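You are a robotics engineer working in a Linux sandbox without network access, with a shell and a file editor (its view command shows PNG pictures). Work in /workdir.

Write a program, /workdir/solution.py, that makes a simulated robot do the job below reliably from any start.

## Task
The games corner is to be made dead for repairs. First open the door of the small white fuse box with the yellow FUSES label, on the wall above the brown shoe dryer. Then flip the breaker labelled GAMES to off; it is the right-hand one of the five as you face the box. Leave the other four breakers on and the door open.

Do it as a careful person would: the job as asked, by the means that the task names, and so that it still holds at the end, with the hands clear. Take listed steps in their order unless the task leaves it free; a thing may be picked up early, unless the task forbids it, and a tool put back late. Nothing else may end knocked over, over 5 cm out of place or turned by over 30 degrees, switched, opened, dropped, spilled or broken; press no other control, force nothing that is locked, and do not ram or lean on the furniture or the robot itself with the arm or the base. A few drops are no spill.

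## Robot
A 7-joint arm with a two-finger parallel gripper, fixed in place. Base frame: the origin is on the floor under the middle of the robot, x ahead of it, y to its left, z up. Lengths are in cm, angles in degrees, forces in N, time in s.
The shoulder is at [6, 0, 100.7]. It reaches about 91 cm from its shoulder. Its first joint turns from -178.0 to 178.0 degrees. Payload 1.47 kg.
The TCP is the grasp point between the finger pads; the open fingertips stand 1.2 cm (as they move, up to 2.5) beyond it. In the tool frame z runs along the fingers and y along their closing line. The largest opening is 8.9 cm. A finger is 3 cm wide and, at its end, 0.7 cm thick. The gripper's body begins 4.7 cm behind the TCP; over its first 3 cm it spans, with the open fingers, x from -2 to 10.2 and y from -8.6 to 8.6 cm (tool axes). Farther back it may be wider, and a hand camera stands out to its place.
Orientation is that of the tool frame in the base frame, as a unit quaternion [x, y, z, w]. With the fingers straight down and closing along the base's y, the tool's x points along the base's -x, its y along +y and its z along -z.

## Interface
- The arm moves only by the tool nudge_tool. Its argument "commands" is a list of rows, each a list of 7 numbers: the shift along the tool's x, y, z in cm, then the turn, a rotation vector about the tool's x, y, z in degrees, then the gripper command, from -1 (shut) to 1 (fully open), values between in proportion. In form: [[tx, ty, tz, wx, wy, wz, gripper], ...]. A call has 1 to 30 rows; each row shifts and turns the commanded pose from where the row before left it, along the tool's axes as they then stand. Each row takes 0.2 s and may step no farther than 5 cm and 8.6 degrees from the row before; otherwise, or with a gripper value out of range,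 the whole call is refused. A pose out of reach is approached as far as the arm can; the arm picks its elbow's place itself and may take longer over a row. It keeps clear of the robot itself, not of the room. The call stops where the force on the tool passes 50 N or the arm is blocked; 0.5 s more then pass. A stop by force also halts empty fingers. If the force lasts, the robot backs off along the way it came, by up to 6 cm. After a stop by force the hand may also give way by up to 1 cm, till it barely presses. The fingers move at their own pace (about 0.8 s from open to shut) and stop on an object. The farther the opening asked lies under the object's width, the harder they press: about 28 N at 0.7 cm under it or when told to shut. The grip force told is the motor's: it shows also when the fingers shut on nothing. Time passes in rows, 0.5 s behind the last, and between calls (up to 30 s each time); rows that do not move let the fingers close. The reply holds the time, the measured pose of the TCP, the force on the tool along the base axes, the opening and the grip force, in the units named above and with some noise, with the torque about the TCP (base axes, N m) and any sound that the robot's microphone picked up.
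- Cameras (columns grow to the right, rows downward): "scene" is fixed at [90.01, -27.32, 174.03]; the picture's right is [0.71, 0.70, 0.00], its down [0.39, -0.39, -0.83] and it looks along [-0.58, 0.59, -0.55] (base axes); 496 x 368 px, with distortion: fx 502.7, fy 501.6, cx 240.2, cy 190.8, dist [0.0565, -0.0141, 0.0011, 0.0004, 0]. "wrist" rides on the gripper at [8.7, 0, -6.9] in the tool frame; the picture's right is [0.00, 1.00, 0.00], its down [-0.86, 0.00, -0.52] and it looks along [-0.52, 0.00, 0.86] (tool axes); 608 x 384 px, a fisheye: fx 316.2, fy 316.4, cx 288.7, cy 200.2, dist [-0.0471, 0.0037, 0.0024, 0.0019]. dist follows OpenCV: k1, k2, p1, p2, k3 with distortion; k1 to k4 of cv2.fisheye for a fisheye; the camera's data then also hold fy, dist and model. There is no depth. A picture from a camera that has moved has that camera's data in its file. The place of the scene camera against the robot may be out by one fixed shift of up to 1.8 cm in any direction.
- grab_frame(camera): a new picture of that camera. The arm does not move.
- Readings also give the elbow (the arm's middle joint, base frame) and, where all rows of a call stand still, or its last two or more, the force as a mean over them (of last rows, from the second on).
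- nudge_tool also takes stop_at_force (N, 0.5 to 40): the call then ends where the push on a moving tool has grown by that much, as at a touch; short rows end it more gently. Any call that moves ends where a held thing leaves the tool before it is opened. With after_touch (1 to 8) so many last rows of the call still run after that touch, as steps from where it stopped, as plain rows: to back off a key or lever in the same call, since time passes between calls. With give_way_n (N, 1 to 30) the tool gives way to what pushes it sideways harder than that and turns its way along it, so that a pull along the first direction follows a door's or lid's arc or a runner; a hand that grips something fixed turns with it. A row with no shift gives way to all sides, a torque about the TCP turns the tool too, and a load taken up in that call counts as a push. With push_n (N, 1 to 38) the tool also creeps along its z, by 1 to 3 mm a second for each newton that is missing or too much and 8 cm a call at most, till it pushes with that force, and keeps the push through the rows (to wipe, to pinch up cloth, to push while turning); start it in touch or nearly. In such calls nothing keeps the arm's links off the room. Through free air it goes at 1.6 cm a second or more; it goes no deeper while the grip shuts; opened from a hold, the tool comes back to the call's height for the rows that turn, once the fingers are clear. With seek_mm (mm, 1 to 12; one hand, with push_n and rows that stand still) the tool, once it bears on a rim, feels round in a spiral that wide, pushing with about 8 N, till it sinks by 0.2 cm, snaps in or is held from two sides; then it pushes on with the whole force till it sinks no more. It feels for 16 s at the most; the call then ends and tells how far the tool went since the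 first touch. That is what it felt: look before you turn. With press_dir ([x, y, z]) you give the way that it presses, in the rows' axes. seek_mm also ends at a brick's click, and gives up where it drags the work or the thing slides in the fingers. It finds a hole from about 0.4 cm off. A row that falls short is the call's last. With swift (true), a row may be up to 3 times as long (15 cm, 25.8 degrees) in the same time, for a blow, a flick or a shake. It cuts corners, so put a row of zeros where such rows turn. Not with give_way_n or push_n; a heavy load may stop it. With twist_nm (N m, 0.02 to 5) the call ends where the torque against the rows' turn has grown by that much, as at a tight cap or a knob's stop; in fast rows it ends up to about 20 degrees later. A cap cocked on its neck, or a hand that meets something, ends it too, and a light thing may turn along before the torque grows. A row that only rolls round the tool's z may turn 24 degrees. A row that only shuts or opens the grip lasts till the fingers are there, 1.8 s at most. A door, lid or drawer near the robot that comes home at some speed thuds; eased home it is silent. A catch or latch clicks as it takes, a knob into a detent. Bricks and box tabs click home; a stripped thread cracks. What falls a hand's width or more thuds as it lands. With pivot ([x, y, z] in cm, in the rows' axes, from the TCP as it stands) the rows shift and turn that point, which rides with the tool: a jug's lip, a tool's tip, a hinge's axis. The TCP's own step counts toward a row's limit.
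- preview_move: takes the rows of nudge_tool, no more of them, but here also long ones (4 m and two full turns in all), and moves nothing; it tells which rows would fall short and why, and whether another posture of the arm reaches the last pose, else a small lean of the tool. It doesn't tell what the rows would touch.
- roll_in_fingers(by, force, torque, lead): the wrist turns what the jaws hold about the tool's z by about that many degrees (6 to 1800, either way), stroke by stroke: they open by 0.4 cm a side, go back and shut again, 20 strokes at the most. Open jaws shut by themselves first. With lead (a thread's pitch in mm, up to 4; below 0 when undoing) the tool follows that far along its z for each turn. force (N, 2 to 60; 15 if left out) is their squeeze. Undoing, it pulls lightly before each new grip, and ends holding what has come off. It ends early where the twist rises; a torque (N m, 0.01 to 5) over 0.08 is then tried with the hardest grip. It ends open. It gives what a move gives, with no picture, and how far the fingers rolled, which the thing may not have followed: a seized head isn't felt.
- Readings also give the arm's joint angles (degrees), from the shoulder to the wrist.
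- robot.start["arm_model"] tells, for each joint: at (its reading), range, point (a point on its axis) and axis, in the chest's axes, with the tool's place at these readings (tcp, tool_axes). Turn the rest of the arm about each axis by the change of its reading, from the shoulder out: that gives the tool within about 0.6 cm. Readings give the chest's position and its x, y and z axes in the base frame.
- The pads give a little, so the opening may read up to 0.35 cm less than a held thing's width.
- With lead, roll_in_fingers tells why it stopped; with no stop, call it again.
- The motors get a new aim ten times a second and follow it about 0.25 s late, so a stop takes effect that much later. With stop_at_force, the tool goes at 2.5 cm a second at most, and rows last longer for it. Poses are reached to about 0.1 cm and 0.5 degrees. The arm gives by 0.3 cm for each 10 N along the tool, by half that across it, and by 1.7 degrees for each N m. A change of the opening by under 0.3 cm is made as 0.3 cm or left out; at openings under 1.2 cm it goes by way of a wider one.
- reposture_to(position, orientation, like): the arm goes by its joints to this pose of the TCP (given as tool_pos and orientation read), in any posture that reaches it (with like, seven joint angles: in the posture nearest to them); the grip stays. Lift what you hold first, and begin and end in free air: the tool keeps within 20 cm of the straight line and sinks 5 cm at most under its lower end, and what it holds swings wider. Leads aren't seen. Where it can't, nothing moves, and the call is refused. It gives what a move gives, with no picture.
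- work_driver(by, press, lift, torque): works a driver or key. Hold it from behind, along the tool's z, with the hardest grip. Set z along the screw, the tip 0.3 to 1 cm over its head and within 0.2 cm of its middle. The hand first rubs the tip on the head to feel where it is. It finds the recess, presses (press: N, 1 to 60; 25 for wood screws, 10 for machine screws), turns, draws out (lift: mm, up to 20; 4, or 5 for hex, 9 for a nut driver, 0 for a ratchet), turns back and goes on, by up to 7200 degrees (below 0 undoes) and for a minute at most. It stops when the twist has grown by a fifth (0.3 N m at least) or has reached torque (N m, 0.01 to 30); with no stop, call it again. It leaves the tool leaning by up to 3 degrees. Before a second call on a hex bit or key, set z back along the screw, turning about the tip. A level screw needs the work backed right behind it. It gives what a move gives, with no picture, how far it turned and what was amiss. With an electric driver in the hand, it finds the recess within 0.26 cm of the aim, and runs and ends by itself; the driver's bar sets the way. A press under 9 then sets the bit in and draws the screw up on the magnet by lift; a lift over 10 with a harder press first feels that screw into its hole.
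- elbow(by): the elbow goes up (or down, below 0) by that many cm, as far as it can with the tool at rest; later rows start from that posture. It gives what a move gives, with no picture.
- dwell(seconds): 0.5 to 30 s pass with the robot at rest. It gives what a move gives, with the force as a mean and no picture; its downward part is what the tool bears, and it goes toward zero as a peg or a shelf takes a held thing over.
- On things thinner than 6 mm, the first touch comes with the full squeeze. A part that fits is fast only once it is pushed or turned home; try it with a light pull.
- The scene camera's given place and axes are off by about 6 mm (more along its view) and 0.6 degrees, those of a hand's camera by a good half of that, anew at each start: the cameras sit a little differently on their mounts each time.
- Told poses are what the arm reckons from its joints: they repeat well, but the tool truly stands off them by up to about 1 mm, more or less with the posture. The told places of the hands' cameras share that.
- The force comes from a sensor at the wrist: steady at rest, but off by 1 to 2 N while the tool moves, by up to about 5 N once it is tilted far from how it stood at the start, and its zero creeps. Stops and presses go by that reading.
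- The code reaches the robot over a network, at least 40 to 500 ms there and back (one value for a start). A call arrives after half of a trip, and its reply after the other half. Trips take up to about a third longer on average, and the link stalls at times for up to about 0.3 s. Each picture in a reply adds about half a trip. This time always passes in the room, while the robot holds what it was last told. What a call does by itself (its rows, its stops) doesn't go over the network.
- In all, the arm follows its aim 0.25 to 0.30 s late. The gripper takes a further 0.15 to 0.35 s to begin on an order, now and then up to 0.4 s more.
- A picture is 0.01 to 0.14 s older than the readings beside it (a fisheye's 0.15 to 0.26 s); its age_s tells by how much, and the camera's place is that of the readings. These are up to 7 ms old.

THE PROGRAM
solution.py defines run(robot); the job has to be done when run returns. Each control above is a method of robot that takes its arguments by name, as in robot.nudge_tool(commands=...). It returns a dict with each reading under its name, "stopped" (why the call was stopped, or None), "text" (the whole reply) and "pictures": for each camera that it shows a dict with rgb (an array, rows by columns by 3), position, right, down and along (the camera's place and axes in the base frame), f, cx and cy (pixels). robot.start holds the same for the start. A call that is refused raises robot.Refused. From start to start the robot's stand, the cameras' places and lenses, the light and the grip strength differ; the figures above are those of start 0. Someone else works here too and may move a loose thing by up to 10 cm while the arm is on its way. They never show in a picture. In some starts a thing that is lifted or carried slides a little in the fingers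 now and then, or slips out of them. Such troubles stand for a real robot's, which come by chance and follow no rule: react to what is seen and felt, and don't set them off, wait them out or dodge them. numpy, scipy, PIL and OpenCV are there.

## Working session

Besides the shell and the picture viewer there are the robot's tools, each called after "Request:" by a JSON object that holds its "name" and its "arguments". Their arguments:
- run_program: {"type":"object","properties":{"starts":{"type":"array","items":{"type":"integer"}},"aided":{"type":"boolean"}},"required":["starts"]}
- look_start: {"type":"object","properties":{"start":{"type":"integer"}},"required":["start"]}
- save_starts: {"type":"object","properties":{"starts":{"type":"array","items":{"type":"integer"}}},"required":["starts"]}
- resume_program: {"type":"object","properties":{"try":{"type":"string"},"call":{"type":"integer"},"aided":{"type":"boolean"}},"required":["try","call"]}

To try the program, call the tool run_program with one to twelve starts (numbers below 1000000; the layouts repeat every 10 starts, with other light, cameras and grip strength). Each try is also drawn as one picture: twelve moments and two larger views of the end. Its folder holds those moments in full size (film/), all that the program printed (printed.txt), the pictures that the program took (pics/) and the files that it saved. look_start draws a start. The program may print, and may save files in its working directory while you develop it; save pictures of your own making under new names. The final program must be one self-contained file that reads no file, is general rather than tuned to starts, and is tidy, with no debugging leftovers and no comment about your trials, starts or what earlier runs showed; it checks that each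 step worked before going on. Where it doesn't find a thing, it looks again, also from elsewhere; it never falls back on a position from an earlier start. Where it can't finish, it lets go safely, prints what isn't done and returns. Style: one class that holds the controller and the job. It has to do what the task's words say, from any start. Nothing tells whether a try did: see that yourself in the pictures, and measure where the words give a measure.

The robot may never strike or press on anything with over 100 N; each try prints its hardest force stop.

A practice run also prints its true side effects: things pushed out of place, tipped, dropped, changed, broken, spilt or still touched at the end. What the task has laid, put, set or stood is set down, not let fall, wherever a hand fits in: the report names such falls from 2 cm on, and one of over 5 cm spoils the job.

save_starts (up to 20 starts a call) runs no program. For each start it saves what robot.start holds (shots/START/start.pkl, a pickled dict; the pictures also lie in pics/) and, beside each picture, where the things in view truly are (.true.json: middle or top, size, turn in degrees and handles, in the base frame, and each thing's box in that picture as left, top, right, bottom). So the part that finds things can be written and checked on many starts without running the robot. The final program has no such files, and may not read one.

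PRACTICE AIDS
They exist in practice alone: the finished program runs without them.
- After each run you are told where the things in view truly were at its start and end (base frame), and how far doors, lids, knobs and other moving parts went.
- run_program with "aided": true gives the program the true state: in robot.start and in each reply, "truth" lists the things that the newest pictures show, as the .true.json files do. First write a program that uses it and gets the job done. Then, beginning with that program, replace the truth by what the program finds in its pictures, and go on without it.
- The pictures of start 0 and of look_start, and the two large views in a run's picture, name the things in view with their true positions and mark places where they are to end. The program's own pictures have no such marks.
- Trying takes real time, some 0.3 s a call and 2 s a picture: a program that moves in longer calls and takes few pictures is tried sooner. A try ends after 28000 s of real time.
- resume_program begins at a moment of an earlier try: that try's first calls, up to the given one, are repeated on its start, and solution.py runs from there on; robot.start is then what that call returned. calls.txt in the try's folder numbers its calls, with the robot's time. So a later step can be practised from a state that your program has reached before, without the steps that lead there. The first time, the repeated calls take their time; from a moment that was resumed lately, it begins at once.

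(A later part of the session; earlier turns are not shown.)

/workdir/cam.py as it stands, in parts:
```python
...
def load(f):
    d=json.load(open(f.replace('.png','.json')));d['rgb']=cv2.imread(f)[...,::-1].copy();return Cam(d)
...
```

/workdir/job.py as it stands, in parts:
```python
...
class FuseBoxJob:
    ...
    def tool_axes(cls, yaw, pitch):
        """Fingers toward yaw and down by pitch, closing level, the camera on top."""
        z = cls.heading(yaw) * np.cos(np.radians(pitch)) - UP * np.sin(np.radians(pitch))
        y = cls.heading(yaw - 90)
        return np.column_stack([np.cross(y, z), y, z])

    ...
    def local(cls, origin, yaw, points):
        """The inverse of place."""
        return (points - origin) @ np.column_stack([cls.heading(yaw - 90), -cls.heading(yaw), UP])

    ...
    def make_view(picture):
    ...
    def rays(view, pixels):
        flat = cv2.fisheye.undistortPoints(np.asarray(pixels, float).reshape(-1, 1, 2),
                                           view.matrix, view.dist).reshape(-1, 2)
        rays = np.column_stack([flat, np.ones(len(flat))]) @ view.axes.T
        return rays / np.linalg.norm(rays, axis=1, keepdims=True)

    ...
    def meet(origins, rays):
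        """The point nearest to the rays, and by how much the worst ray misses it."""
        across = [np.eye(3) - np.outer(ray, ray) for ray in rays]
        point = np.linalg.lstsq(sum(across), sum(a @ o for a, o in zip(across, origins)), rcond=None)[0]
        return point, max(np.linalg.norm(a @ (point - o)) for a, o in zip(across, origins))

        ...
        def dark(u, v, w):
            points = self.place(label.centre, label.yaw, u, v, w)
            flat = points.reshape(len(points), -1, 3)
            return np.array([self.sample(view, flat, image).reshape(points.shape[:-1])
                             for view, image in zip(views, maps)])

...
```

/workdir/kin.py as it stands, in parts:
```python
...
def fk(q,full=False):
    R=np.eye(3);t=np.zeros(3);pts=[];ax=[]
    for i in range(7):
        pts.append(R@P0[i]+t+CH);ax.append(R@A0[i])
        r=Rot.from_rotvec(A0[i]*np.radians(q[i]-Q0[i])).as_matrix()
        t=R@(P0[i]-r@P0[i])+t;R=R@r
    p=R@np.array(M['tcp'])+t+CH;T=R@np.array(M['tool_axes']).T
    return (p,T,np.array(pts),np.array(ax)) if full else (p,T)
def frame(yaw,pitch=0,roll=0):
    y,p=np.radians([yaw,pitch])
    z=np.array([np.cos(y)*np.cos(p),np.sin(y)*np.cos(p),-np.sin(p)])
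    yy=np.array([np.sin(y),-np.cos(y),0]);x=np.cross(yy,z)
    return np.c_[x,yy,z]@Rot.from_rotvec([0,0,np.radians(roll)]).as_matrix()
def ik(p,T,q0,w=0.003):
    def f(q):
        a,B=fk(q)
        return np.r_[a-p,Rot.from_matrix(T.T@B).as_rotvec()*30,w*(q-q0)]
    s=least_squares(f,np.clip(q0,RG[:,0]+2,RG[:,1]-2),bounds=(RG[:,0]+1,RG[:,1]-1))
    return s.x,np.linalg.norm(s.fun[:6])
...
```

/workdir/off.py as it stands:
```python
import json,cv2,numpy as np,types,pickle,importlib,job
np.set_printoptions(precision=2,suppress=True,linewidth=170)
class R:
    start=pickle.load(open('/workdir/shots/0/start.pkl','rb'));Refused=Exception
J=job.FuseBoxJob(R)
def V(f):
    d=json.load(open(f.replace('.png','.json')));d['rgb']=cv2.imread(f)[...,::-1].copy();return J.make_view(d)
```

```bash
cd /workdir; for s in 5 8 2; do echo == $s; grep -E 'swing_door|cross_door|let_go|see_door|locate_door|set_fing' runs/009_start$s/printed.txt | cut -c1-190 | sed -n '1p;7,$p'; grep 'S locate_levers' runs/009_start$s/printed.txt | head -2; done
```

```text
== 5
## locate_door namespace(hinge=array([ 42.73,  44.21, 120.59]), yaw=(39.74391668303949), width=(33.734879007980375), top=(13.476415061856), handle=array([29.83,  3.7 ,  0.  ]), label=namespa
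S swing_door 40.8 p [21.14 21.94 -0.06] F [-0.2  2.4 -0.6] gap 0.95 q [ 60 -69 -20 151 -64  46  51] el [21. 80. -5.]   []
S swing_door 42.9 p [16.96 25.28 -0.09] F [-0.5  1.6 -0.1] gap 0.95 q [ 56 -69  -3 152 -56  57  62] el [18. 81. -5.]   []
S swing_door 45.0 p [12.26 27.84 -0.06] F [ 0.6  2.  -0.1] gap 0.95 q [ 53 -65  14 148 -48  69  72] el [15. 80. -3.]   []
S swing_door 47.9 p [ 7.28 29.51 -0.06] F [-1.2 -0.7 -0.8] gap 0.95 q [ 47 -56  28 139 -41  81  82] el [11. 78.  0.]   []
S swing_door 50.3 p [ 2.01 30.34 -0.06] F [ 1.4  2.3 -5.4] gap 0.95 q [ 44 -42  39 126 -39  97  95] el [ 9. 73.  5.]   []
S swing_door 52.8 p [-3.33 30.18 -0.05] F [ 2.7  2.3 -0. ] gap 0.95 q [ 56 -16  42 108 -45 121 115] el [ 8. 61.  9.]   []
S swing_door 54.8 p [-8.47 29.14 -0.08] F [2.6 1.8 0.3] gap 0.95 q [ 58   9  51  86 -50 142 132] el [ 4. 50.  9.]   []
S swing_door 56.9 p [-10.45  28.49  -0.1 ] F [-0.7 -0.1  0.2] gap 0.95 q [ 64  18  49  76 -52 149 136] el [ 2. 47.  7.]   []
S set_fingers 60.2 p [-10.47  28.46  -0.01] F [-1.2 -0.3 -0.2] gap 3.84 q [ 64  18  49  76 -52 149 136] el [ 2. 47.  7.]   []
S let_go 62.9 p [-14.5   27.93   1.58] F [12.8 16.7 -9. ] gap 3.84 q [ 78  30  46  58 -64 158 132] el [-3. 45.  4.]   ['the forearm leant on something, up to 16 N']
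## see_door_angle 111.75
S cross_door 67.1 p [-16.79  20.81  20.79] F [-1.2 -0.3 -0.2] gap 3.77 q [  91   25   38   43 -104  133   72] el [-4. 49.  5.]   ['the forearm leant on something, up to 14 N']
ELBOW cross_door 68.1 p [-16.79  20.83  20.79] F [-1.2 -0.3 -0.7] gap 3.77 q [  91   25   38   43 -104  133   72] el [-4. 49.  5.]   []
S cross_door 69.4 p [-16.53  20.01  20.53] F [-1.1 -0.2 -0.6] gap 3.77 q [  89   24   39   44 -102  132   73] el [-4. 49.  5.]   []
S cross_door 72.3 p [-7.87 19.98 20.46] F [-1.  -0.7 -0.8] gap 3.77 q [  32   38  123   80 -132  149   70] el [ 8. 40.  5.]   ["out of reach, approached as far as the arm can: row 7 (row 7: 
ELBOW cross_door 73.3 p [-7.88 19.98 20.46] F [-1.2 -0.6 -0.7] gap 3.77 q [  32   38  123   80 -132  149   70] el [ 8. 40.  5.]   []
S cross_door 77.0 p [ 5.02 20.   20.42] F [-1.  -0.5 -0.9] gap 3.77 q [  13   59  152  107 -146  153   51] el [19. 35. -1.]   []
S cross_door 79.9 p [21.91 16.05 16.46] F [-0.3 -0.4 -1.5] gap 3.77 q [ -10   95  175  125 -125  121   28] el [ 33.  37. -17.]   []
ELBOW cross_door 82.2 p [21.89 16.01 16.44] F [-0.1 -0.7 -1.7] gap 3.77 q [-108   55  151  125  -49   33   24] el [24. 73.  1.]   []
S locate_levers 85.1 p [25.83 13.03 -0.01] F [-0.2 -1.  -1.8] gap 8.87 q [-134   28  136  150  -54  -41   24] el [15. 67.  8.]   []
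S locate_levers 87.2 p [17.96 13.04 -0.07] F [ 0.3 -0.6 -1.9] gap 8.87 q [-142   33  159  160  -32  -39   14] el [12. 69.  7.]   []
== 8
## locate_door namespace(hinge=array([ 49.18,  44.49, 119.72]), yaw=(41.19021923347121), width=(33.813784512165626), top=(13.532247855061563), handle=array([29.81,  3.8 ,  0.  ]), label=name
S swing_door 41.1 p [21.28 21.93 -0.11] F [-0.1 -2.7  0.2] gap 0.97 q [ 47 -50 -25 147 -60  22  45] el [ 9. 81.  3.]   []
S swing_door 43.9 p [17.16 25.34 -0.12] F [ 0.4 -0.4 -0.4] gap 0.97 q [ 42 -57  -9 151 -58  35  58] el [ 6. 84.  1.]   []
S swing_door 46.0 p [12.5  27.97 -0.13] F [-0.6 -2.4 -3.6] gap 0.97 q [ 39 -59   8 150 -50  50  68] el [ 4. 84.  0.]   []
S swing_door 48.1 p [ 7.47 29.75 -0.11] F [1.1 1.3 0.1] gap 0.97 q [ 37 -55  23 143 -43  65  78] el [ 1. 83.  2.]   []
S swing_door 50.1 p [ 2.16 30.61 -0.11] F [-1.4 -1.8  0.3] gap 0.97 q [ 30 -48  38 132 -37  79  86] el [-2. 80.  4.]   []
S swing_door 52.5 p [-3.18 30.54 -0.11] F [3.  1.7 0.1] gap 0.97 q [ 32 -28  48 116 -42 102 103] el [-0. 72.  9.]   []
S swing_door 54.6 p [-8.47 29.49 -0.08] F [-0.8 -0.4 -0.2] gap 0.97 q [ 28   3  71  95 -52 131 124] el [ 1. 57. 10.]   []
S swing_door 56.6 p [-10.54  28.8   -0.1 ] F [1.7 0.4 0.1] gap 0.97 q [ 41  17  68  85 -58 144 132] el [ 0. 51.  8.]   []
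S set_fingers 59.9 p [-10.53  28.86  -0.  ] F [ 0.8  0.1 -0.6] gap 3.81 q [ 41  17  67  85 -58 144 132] el [ 0. 51.  8.]   []
S let_go 62.0 p [-14.54  29.03   1.8 ] F [0.6 0.2 0.4] gap 3.81 q [ 57  26  63  71 -66 153 132] el [-3. 48.  6.]   []
## see_door_angle 108.25
S cross_door 66.0 p [-15.28  21.12  20.62] F [0.4 0.2 0.2] gap 3.81 q [ 53  14  64  63 -92 124  79] el [-1. 54.  9.]   []
S cross_door 69.9 p [ 4.92 19.95 20.53] F [0.4 0.2 0. ] gap 3.81 q [ 38 -34  14 107 -45  58  55] el [ 3. 74.  8.]   []
S cross_door 72.8 p [21.9  15.98 16.58] F [0.3 0.3 0.2] gap 3.81 q [ 71 -43 -38 120 -33  21   9] el [16. 75.  5.]   []
ELBOW cross_door 74.7 p [21.91 15.96 16.55] F [-0.1  0.2  0.1] gap 3.81 q [ 28 -32  -7 120  36  22 -41] el [ 3. 73.  9.]   []
S locate_levers 77.6 p [26.01 12.97  0.02] F [ 0.2 -0.1  0.4] gap 8.88 q [102 -68 -58 141  40 -29 -92] el [30. 70. -5.]   []
S locate_levers 79.8 p [17.84 13.01 -0.  ] F [0.2 0.  0.2] gap 8.88 q [111 -65 -54 147  40 -44 -85] el [30. 66. -4.]   []
== 2
## locate_door namespace(hinge=array([ 47.27,  45.37, 120.54]), yaw=(42.25780311098717), width=(33.85358269616469), top=(13.466728094389545), handle=array([29.85,  3.7 ,  0.  ]), label=names
S swing_door 38.4 p [21.04 22.12 -0.06] F [-0.   5.2  0.6] gap 0.96 q [ 70 -62 -32 145 -74  42  53] el [19. 81. -2.]   []
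S swing_door 40.4 p [16.83 25.47 -0.05] F [ 1.3  6.2 -0.1] gap 0.96 q [ 64 -63 -16 148 -70  53  65] el [16. 82. -2.]   []
S swing_door 42.4 p [12.14 27.95 -0.07] F [ 1.6  3.6 -0.1] gap 0.96 q [ 61 -58   0 147 -61  66  76] el [13. 82. -0.]   []
S swing_door 44.3 p [ 7.09 29.59 -0.05] F [ 1.7  2.3 -0. ] gap 0.96 q [ 58 -50  15 140 -54  79  86] el [10. 80.  3.]   []
S swing_door 46.3 p [ 1.87 30.32 -0.06] F [ 3.2  3.2 -0.3] gap 0.96 q [ 53 -37  28 128 -48  93  96] el [ 6. 75.  6.]   []
S swing_door 48.3 p [-3.4  30.15 -0.07] F [ 3.4  2.2 -0. ] gap 0.96 q [ 45 -22  42 113 -46 108 106] el [ 3. 69.  9.]   []
S swing_door 50.3 p [-8.58 29.07 -0.07] F [4.7 1.8 0.3] gap 0.96 q [ 43   4  58  93 -53 132 123] el [ 1. 56.  9.]   []
S swing_door 52.2 p [-10.52  28.38  -0.06] F [ 2.5  1.  -0.1] gap 0.96 q [ 51  15  57  83 -57 142 129] el [-0. 51.  8.]   []
S set_fingers 54.4 p [-10.55  28.42  -0.03] F [ 0.7  0.3 -0.5] gap 3.84 q [ 51  15  57  82 -57 143 129] el [-0. 51.  8.]   []
S let_go 56.4 p [-14.68  28.68   1.9 ] F [-0.1 -0.1  0. ] gap 3.84 q [ 65  25  55  68 -66 153 128] el [-4. 49.  5.]   ['the forearm leant on something, up to 5 N']
## see_door_angle 105.5
S cross_door 60.3 p [-14.29  21.76  20.48] F [-0.1 -0.  -0.3] gap 3.84 q [ 60  10  54  64 -87 122  78] el [-1. 55.  8.]   []
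S cross_door 63.9 p [ 5.06 20.01 20.42] F [-0.  -0.5 -0.3] gap 3.84 q [ 47 -33  12 105 -49  63  58] el [ 6. 73.  8.]   []
S cross_door 66.6 p [21.87 15.95 16.42] F [ 0.  -0.4 -0.1] gap 3.84 q [ 76 -47 -38 119 -41  25  14] el [19. 75.  3.]   []
ELBOW cross_door 68.4 p [21.86 15.94 16.4 ] F [-0.3 -0.4 -0.4] gap 3.84 q [ 46 -36 -19 122  11  19 -23] el [ 8. 74.  7.]   []
S locate_levers 71.1 p [25.88 12.99  0.03] F [-0.3 -0.2 -0.5] gap 8.88 q [ 92 -54 -62 146   4 -24 -50] el [26. 72. -1.]   []
S locate_levers 73.0 p [18.   13.09 -0.03] F [-0.2 -0.2 -0.5] gap 8.88 q [ 92 -47 -52 152  14 -34 -47] el [23. 70.  2.]   []
```

View /workdir/runs/009_start5/film.png

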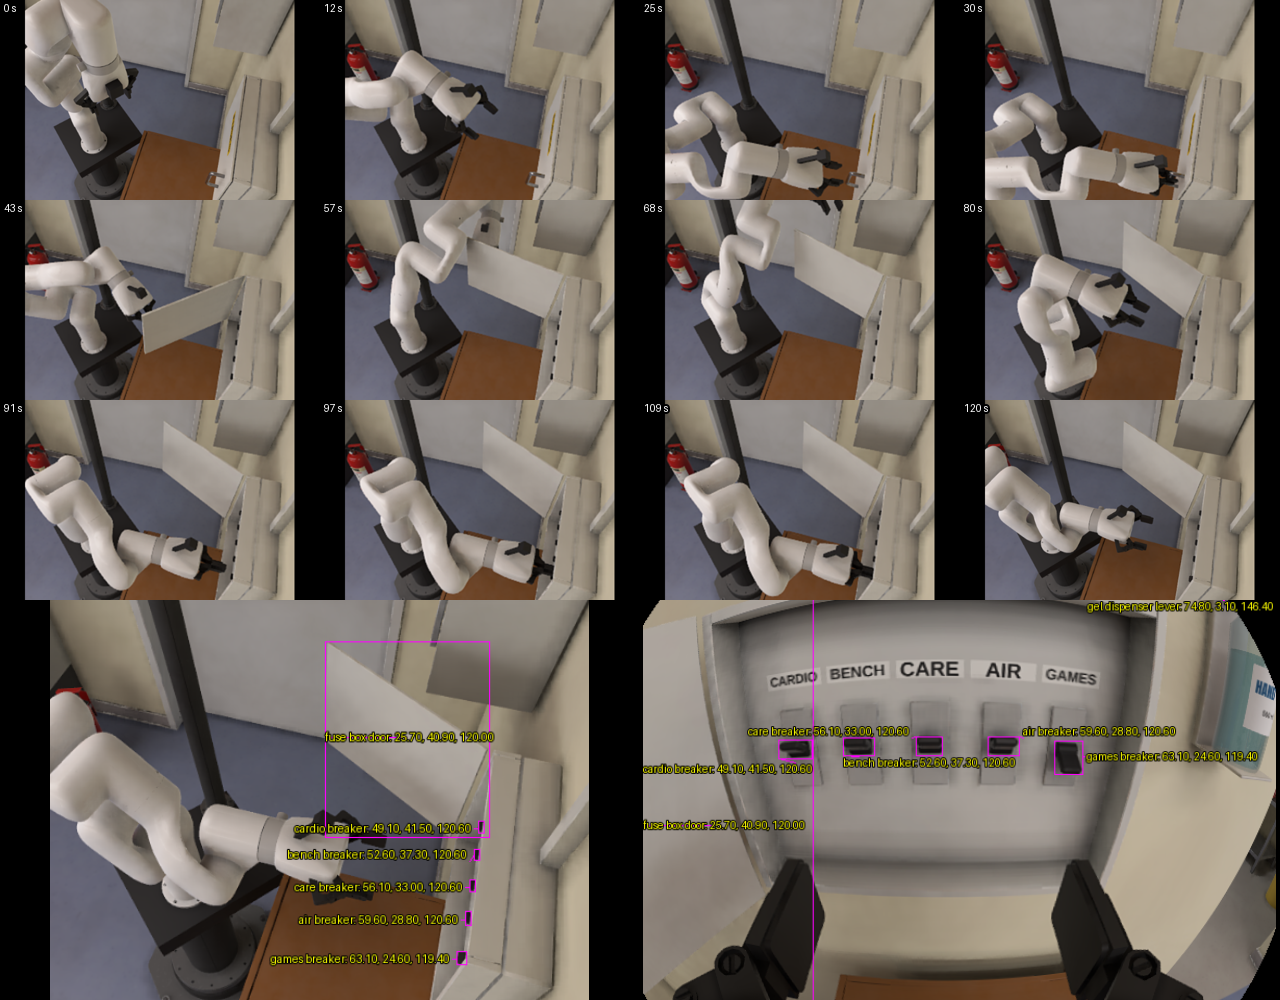

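```bash
cd /workdir; cat > t6.py <<'E'
from kin import *
np.set_printoptions(precision=0,suppress=True,linewidth=170)
HEAD=np.array([-6.1,16.2,155.9])
def hd(q):
    p,T,P,A=fk(q,True)
    pts=np.vstack([np.linspace(P[3],P[4],8),np.linspace(P[4],p-24.7*T[:,2],3),np.linspace(p-24.7*T[:,2],p,6)])
    d=np.maximum(abs(pts-HEAD)-[7,10,5],0);m=np.linalg.norm(pts[:,:2]-[-9,16.5],axis=1)
    return np.linalg.norm(d,axis=1).min().round(1),m.min().round(1)
print('blocked',hd([67,0,47,81,-69,129,96]),hd([32,38,123,80,-132,149,70]))
L={'1':((48.6,48.8),42.0),'4':((43.7,52.3),49.0),'5':((42.7,44.1),39.5),'6':((49.5,37.4),39.7),'9':((39.7,47.4),50.6)}
H=lambda y:np.array([np.cos(np.radians(y)),np.sin(np.radians(y)),0])
for k,(h,yaw) in L.items():
    pl=lambda a,u,v,w:np.array([*h,120+w])+u*H(yaw-a-90)-v*H(yaw-a)
    th=55
    W=[('back',pl(th,31,8.2,1.9),frame(yaw-th+15,25)),('up',pl(th,28,7,18.5),frame(yaw-15,35)),('over',pl(th,28,-5,18.5),frame(yaw+5,40)),('down',pl(th,28,-5,12.2),frame(yaw+15,50)),('mid',pl(80,28,-2.7,12.2),frame(yaw+15,50)),('end',pl(100,28,-2.7,12.2),frame(yaw+15,50)),('look',pl(0,12,24,15),frame(yaw+30,25))]
    print(k)
    for n,p,T in W:
        w=p-24*T[:,2];az=np.degrees(np.arctan2(w[1],w[0]-6))
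        q,e=ik(p,T,np.array([yaw-10,-30,0,100,0,50,0.]),.02);print('  ',n,q,round(e,1),hd(q))
E
python3 t6.py
```

```text
blocked (np.float64(10.6), np.float64(7.3)) (np.float64(7.1), np.float64(15.9))
1
   back [ 10. -69.  28. 148.  -7.  39.  37.] 0.1 (np.float64(21.2), np.float64(10.5))
   up [ 28. -42.   8. 108.  -3.  59.  10.] 0.0 (np.float64(12.4), np.float64(18.8))
   over [ 40. -23. -15.  91.  13.  65. -24.] 0.1 (np.float64(19.3), np.float64(24.4))
   down [ 40. -19. -18.  92.  17.  74. -36.] 0.1 (np.float64(20.7), np.float64(24.3))
   mid [ 45. -37.  -5. 106.   8.  72. -18.] 0.0 (np.float64(16.2), np.float64(24.3))
   end [ 45. -38.   6. 107.   8.  71.  -6.] 0.0 (np.float64(12.8), np.float64(19.7))
   look [ 65. -45. -27. 117.  19.  50. -41.] 0.1 (np.float64(25.4), np.float64(32.6))
4
   back [ 17. -68.  26. 149.  -8.  37.  35.] 0.1 (np.float64(20.7), np.float64(12.0))
   up [ 35. -42.   6. 109.  -3.  58.   8.] 0.0 (np.float64(12.5), np.float64(19.9))
   over [ 47. -22. -18.  90.  15.  65. -27.] 0.1 (np.float64(19.6), np.float64(25.2))
   down [ 46. -18. -20.  90.  18.  75. -39.] 0.1 (np.float64(20.9), np.float64(24.8))
   mid [ 52. -37.  -8. 106.   9.  73. -20.] 0.0 (np.float64(16.5), np.float64(25.1))
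   end [ 52. -38.   4. 108.   8.  71.  -8.] 0.0 (np.float64(12.4), np.float64(20.2))
   look [ 73. -45. -29. 115.  19.  51. -43.] 0.1 (np.float64(26.1), np.float64(33.7))
5
   back [ 17. -84.  26. 150.  -7.  55.  36.] 0.1 (np.float64(18.7), np.float64(10.0))
   up [ 26. -54.   9. 112.  -1.  67.  11.] 0.0 (np.float64(7.3), np.float64(16.9))
   over [ 39. -37. -13. 101.   7.  68. -19.] 0.0 (np.float64(17.7), np.float64(26.1))
   down [ 42. -35. -17. 103.   9.  76. -29.] 0.1 (np.float64(20.0), np.float64(26.9))
   mid [ 43. -49.  -2. 112.   7.  78. -12.] 0.0 (np.float64(12.6), np.float64(23.3))
   end [ 44. -49.  10. 111.   8.  77.  -0.] 0.0 (np.float64(7.7), np.float64(16.8))
   look [ 58. -58. -19. 124.  15.  54. -33.] 0.1 (np.float64(23.1), np.float64(32.0))
6
   back [ 10. -80.  14. 156.  -9.  42.  24.] 0.1 (np.float64(21.1), np.float64(14.9))
   up [ 27. -50.  -2. 112.  -2.  63.  -0.] 0.0 (np.float64(13.0), np.float64(22.3))
   over [ 42. -30. -26.  92.  11.  71. -31.] 0.1 (np.float64(21.7), np.float64(26.7))
   down [ 43. -26. -30.  93.  13.  79. -42.] 0.1 (np.float64(23.0), np.float64(26.5))
   mid [ 43. -46. -14. 109.   6.  80. -24.] 0.0 (np.float64(18.4), np.float64(27.8))
   end [ 43. -49.  -2. 112.   7.  78. -12.] 0.0 (np.float64(12.6), np.float64(23.3))
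   look [ 62. -55. -32. 116.  13.  61. -42.] 0.1 (np.float64(29.3), np.float64(36.6))
9
   back [ 23. -80.  18. 154.  -8.  44.  29.] 0.1 (np.float64(19.5), np.float64(14.5))
   up [ 37. -51.   2. 112.  -2.  64.   4.] 0.0 (np.float64(11.0), np.float64(21.3))
   over [ 52. -31. -22.  95.  10.  69. -27.] 0.1 (np.float64(20.3), np.float64(28.0))
   down [ 53. -28. -26.  96.  12.  78. -38.] 0.1 (np.float64(21.9), np.float64(27.8))
   mid [ 54. -46. -10. 110.   7.  78. -20.] 0.0 (np.float64(16.1), np.float64(27.0))
   end [ 54. -48.   2. 112.   8.  77.  -9.] 0.0 (np.float64(10.4), np.float64(20.8))
   look [ 71. -55. -28. 118.  14.  58. -40.] 0.1 (np.float64(27.0), np.float64(35.9))
```

```bash
cd /workdir; cat > t7.py <<'E'
from off import *
import glob,re
from scipy.spatial.transform import Rotation as Rot
tiles=[]
for run in ['008_start4']+[f'009_start{i}' for i in (0,1,2,3,5,6,7,8,9)]:
    s=int(run.split('start')[1]);st=pickle.load(open(f'shots/{s}/start.pkl','rb'))
    piv=np.array(json.load(open(f'shots/{s}/pics/000_scene.true.json'))['things'][0]['pivot'])
    txt=open(f'runs/{run}/printed.txt').read()
    h=np.array(re.search(r'hinge=array\(\[(.*?)\]',txt).group(1).split(','),float);yaw=float(re.search(r'hinge=.*?yaw=\((.*?)\)',txt).group(1))
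    n=len(re.findall('S find_label',txt))-2+3
    fs=sorted(glob.glob(f'runs/{run}/pics/*wrist.png'))[1:n+1];Vs=[V(f) for f in fs]
    g=np.max([v.rgb.mean(2) for v in Vs],0)
    tips=[]
    for x0,x1 in((110,230),(350,470)):
        sub=g[200:330,x0:x1];dark=sub<0.5*(np.percentile(sub,5)+np.percentile(sub[:25],50))
        rows=np.where(dark.sum(1)>=8)[0];y=rows[0];xs=np.where(dark[y+3])[0]
        tips.append((x0+(xs.min()+xs.max())/2,200+y-.5))
    v0=J.make_view(st['pictures']['wrist']);T=Rot.from_quat(st['orientation']).as_matrix();p=np.array(st['tool_pos'])
    r=J.rays(v0,tips)@T;c=(v0.position-p)@T
    P=np.array([[1.5,-4.8,1.2],[1.5,4.8,1.2]]);cc,m=J.meet(P,r)
    e=J.local(piv,yaw,h);Tt=J.tool_axes(0,8);corr=J.local(0,0,Tt@(cc-c))
    print(run,tips,'told',c,'off',cc-c,round(m,2),'hinge err',e,'after',e+corr)
    tiles.append(np.clip(g[215:345,100:480],0,255).astype(np.uint8))
cv2.imwrite('my/m.png',np.vstack([np.hstack(tiles[k:k+2]) for k in range(0,10,2)]))
E
python3 t7.py | sed 's/np.float64//g'
```

```text
008_start4 [((149.5), (252.5)), ((418.5), (253.5))] told [ 8.66  0.01 -6.9 ] off [-0.2   0.19  0.19] 0.0 hinge err [ 0.05 -0.15  0.46] after [ 0.24 -0.32  0.23]
009_start0 [((147.0), (254.5)), ((432.0), (254.5))] told [ 8.66 -0.03 -6.86] off [-0.58  0.    0.72] 0.0 hinge err [0.23 0.54 0.84] after [ 0.23 -0.09  0.17]
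009_start1 [((148.5), (247.5)), ((424.0), (247.5))] told [ 8.64  0.02 -6.87] off [-0.5   0.06  0.27] 0.01 hinge err [-0.1   0.69  0.8 ] after [-0.03  0.49  0.26]
009_start2 [((145.5), (252.5)), ((417.0), (253.5))] told [ 8.63  0.02 -6.85] off [-0.24  0.3   0.23] 0.0 hinge err [-0.28  0.06  0.54] after [ 0.02 -0.14  0.27]
009_start3 [((166.5), (252.5)), ((429.5), (248.5))] told [ 8.68  0.02 -6.85] off [-0.12 -0.42 -0.12] 0.05 hinge err [0.54 0.13 0.28] after [0.12 0.27 0.18]
009_start5 [((145.5), (248.5)), ((419.5), (249.5))] told [ 8.67  0.02 -6.88] off [-0.45  0.23  0.26] 0.0 hinge err [-0.07 -0.09  0.59] after [ 0.17 -0.29  0.11]
009_start6 [((162.5), (252.5)), ((414.0), (253.5))] told [ 8.54  0.01 -6.65] off [ 0.47  0.02 -0.69] 0.02 hinge err [ 0.02 -1.08 -0.56] after [ 0.04 -0.46  0.01]
009_start7 [((153.5), (256.5)), ((428.5), (256.5))] told [ 8.67  0.01 -6.83] off [-0.28 -0.11  0.4 ] 0.01 hinge err [0.28 0.04 0.59] after [ 0.17 -0.32  0.26]
009_start8 [((159.5), (256.5)), ((414.0), (257.5))] told [ 8.64  0.03 -6.86] off [ 0.39  0.06 -0.27] 0.01 hinge err [-0.11 -0.47 -0.28] after [-0.05 -0.25  0.15]
009_start9 [((165.5), (249.5)), ((432.0), (249.5))] told [ 8.65  0.   -6.85] off [-0.22 -0.42 -0.01] 0.02 hinge err [ 0.45 -0.28  0.39] after [ 0.02 -0.23  0.18]
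```

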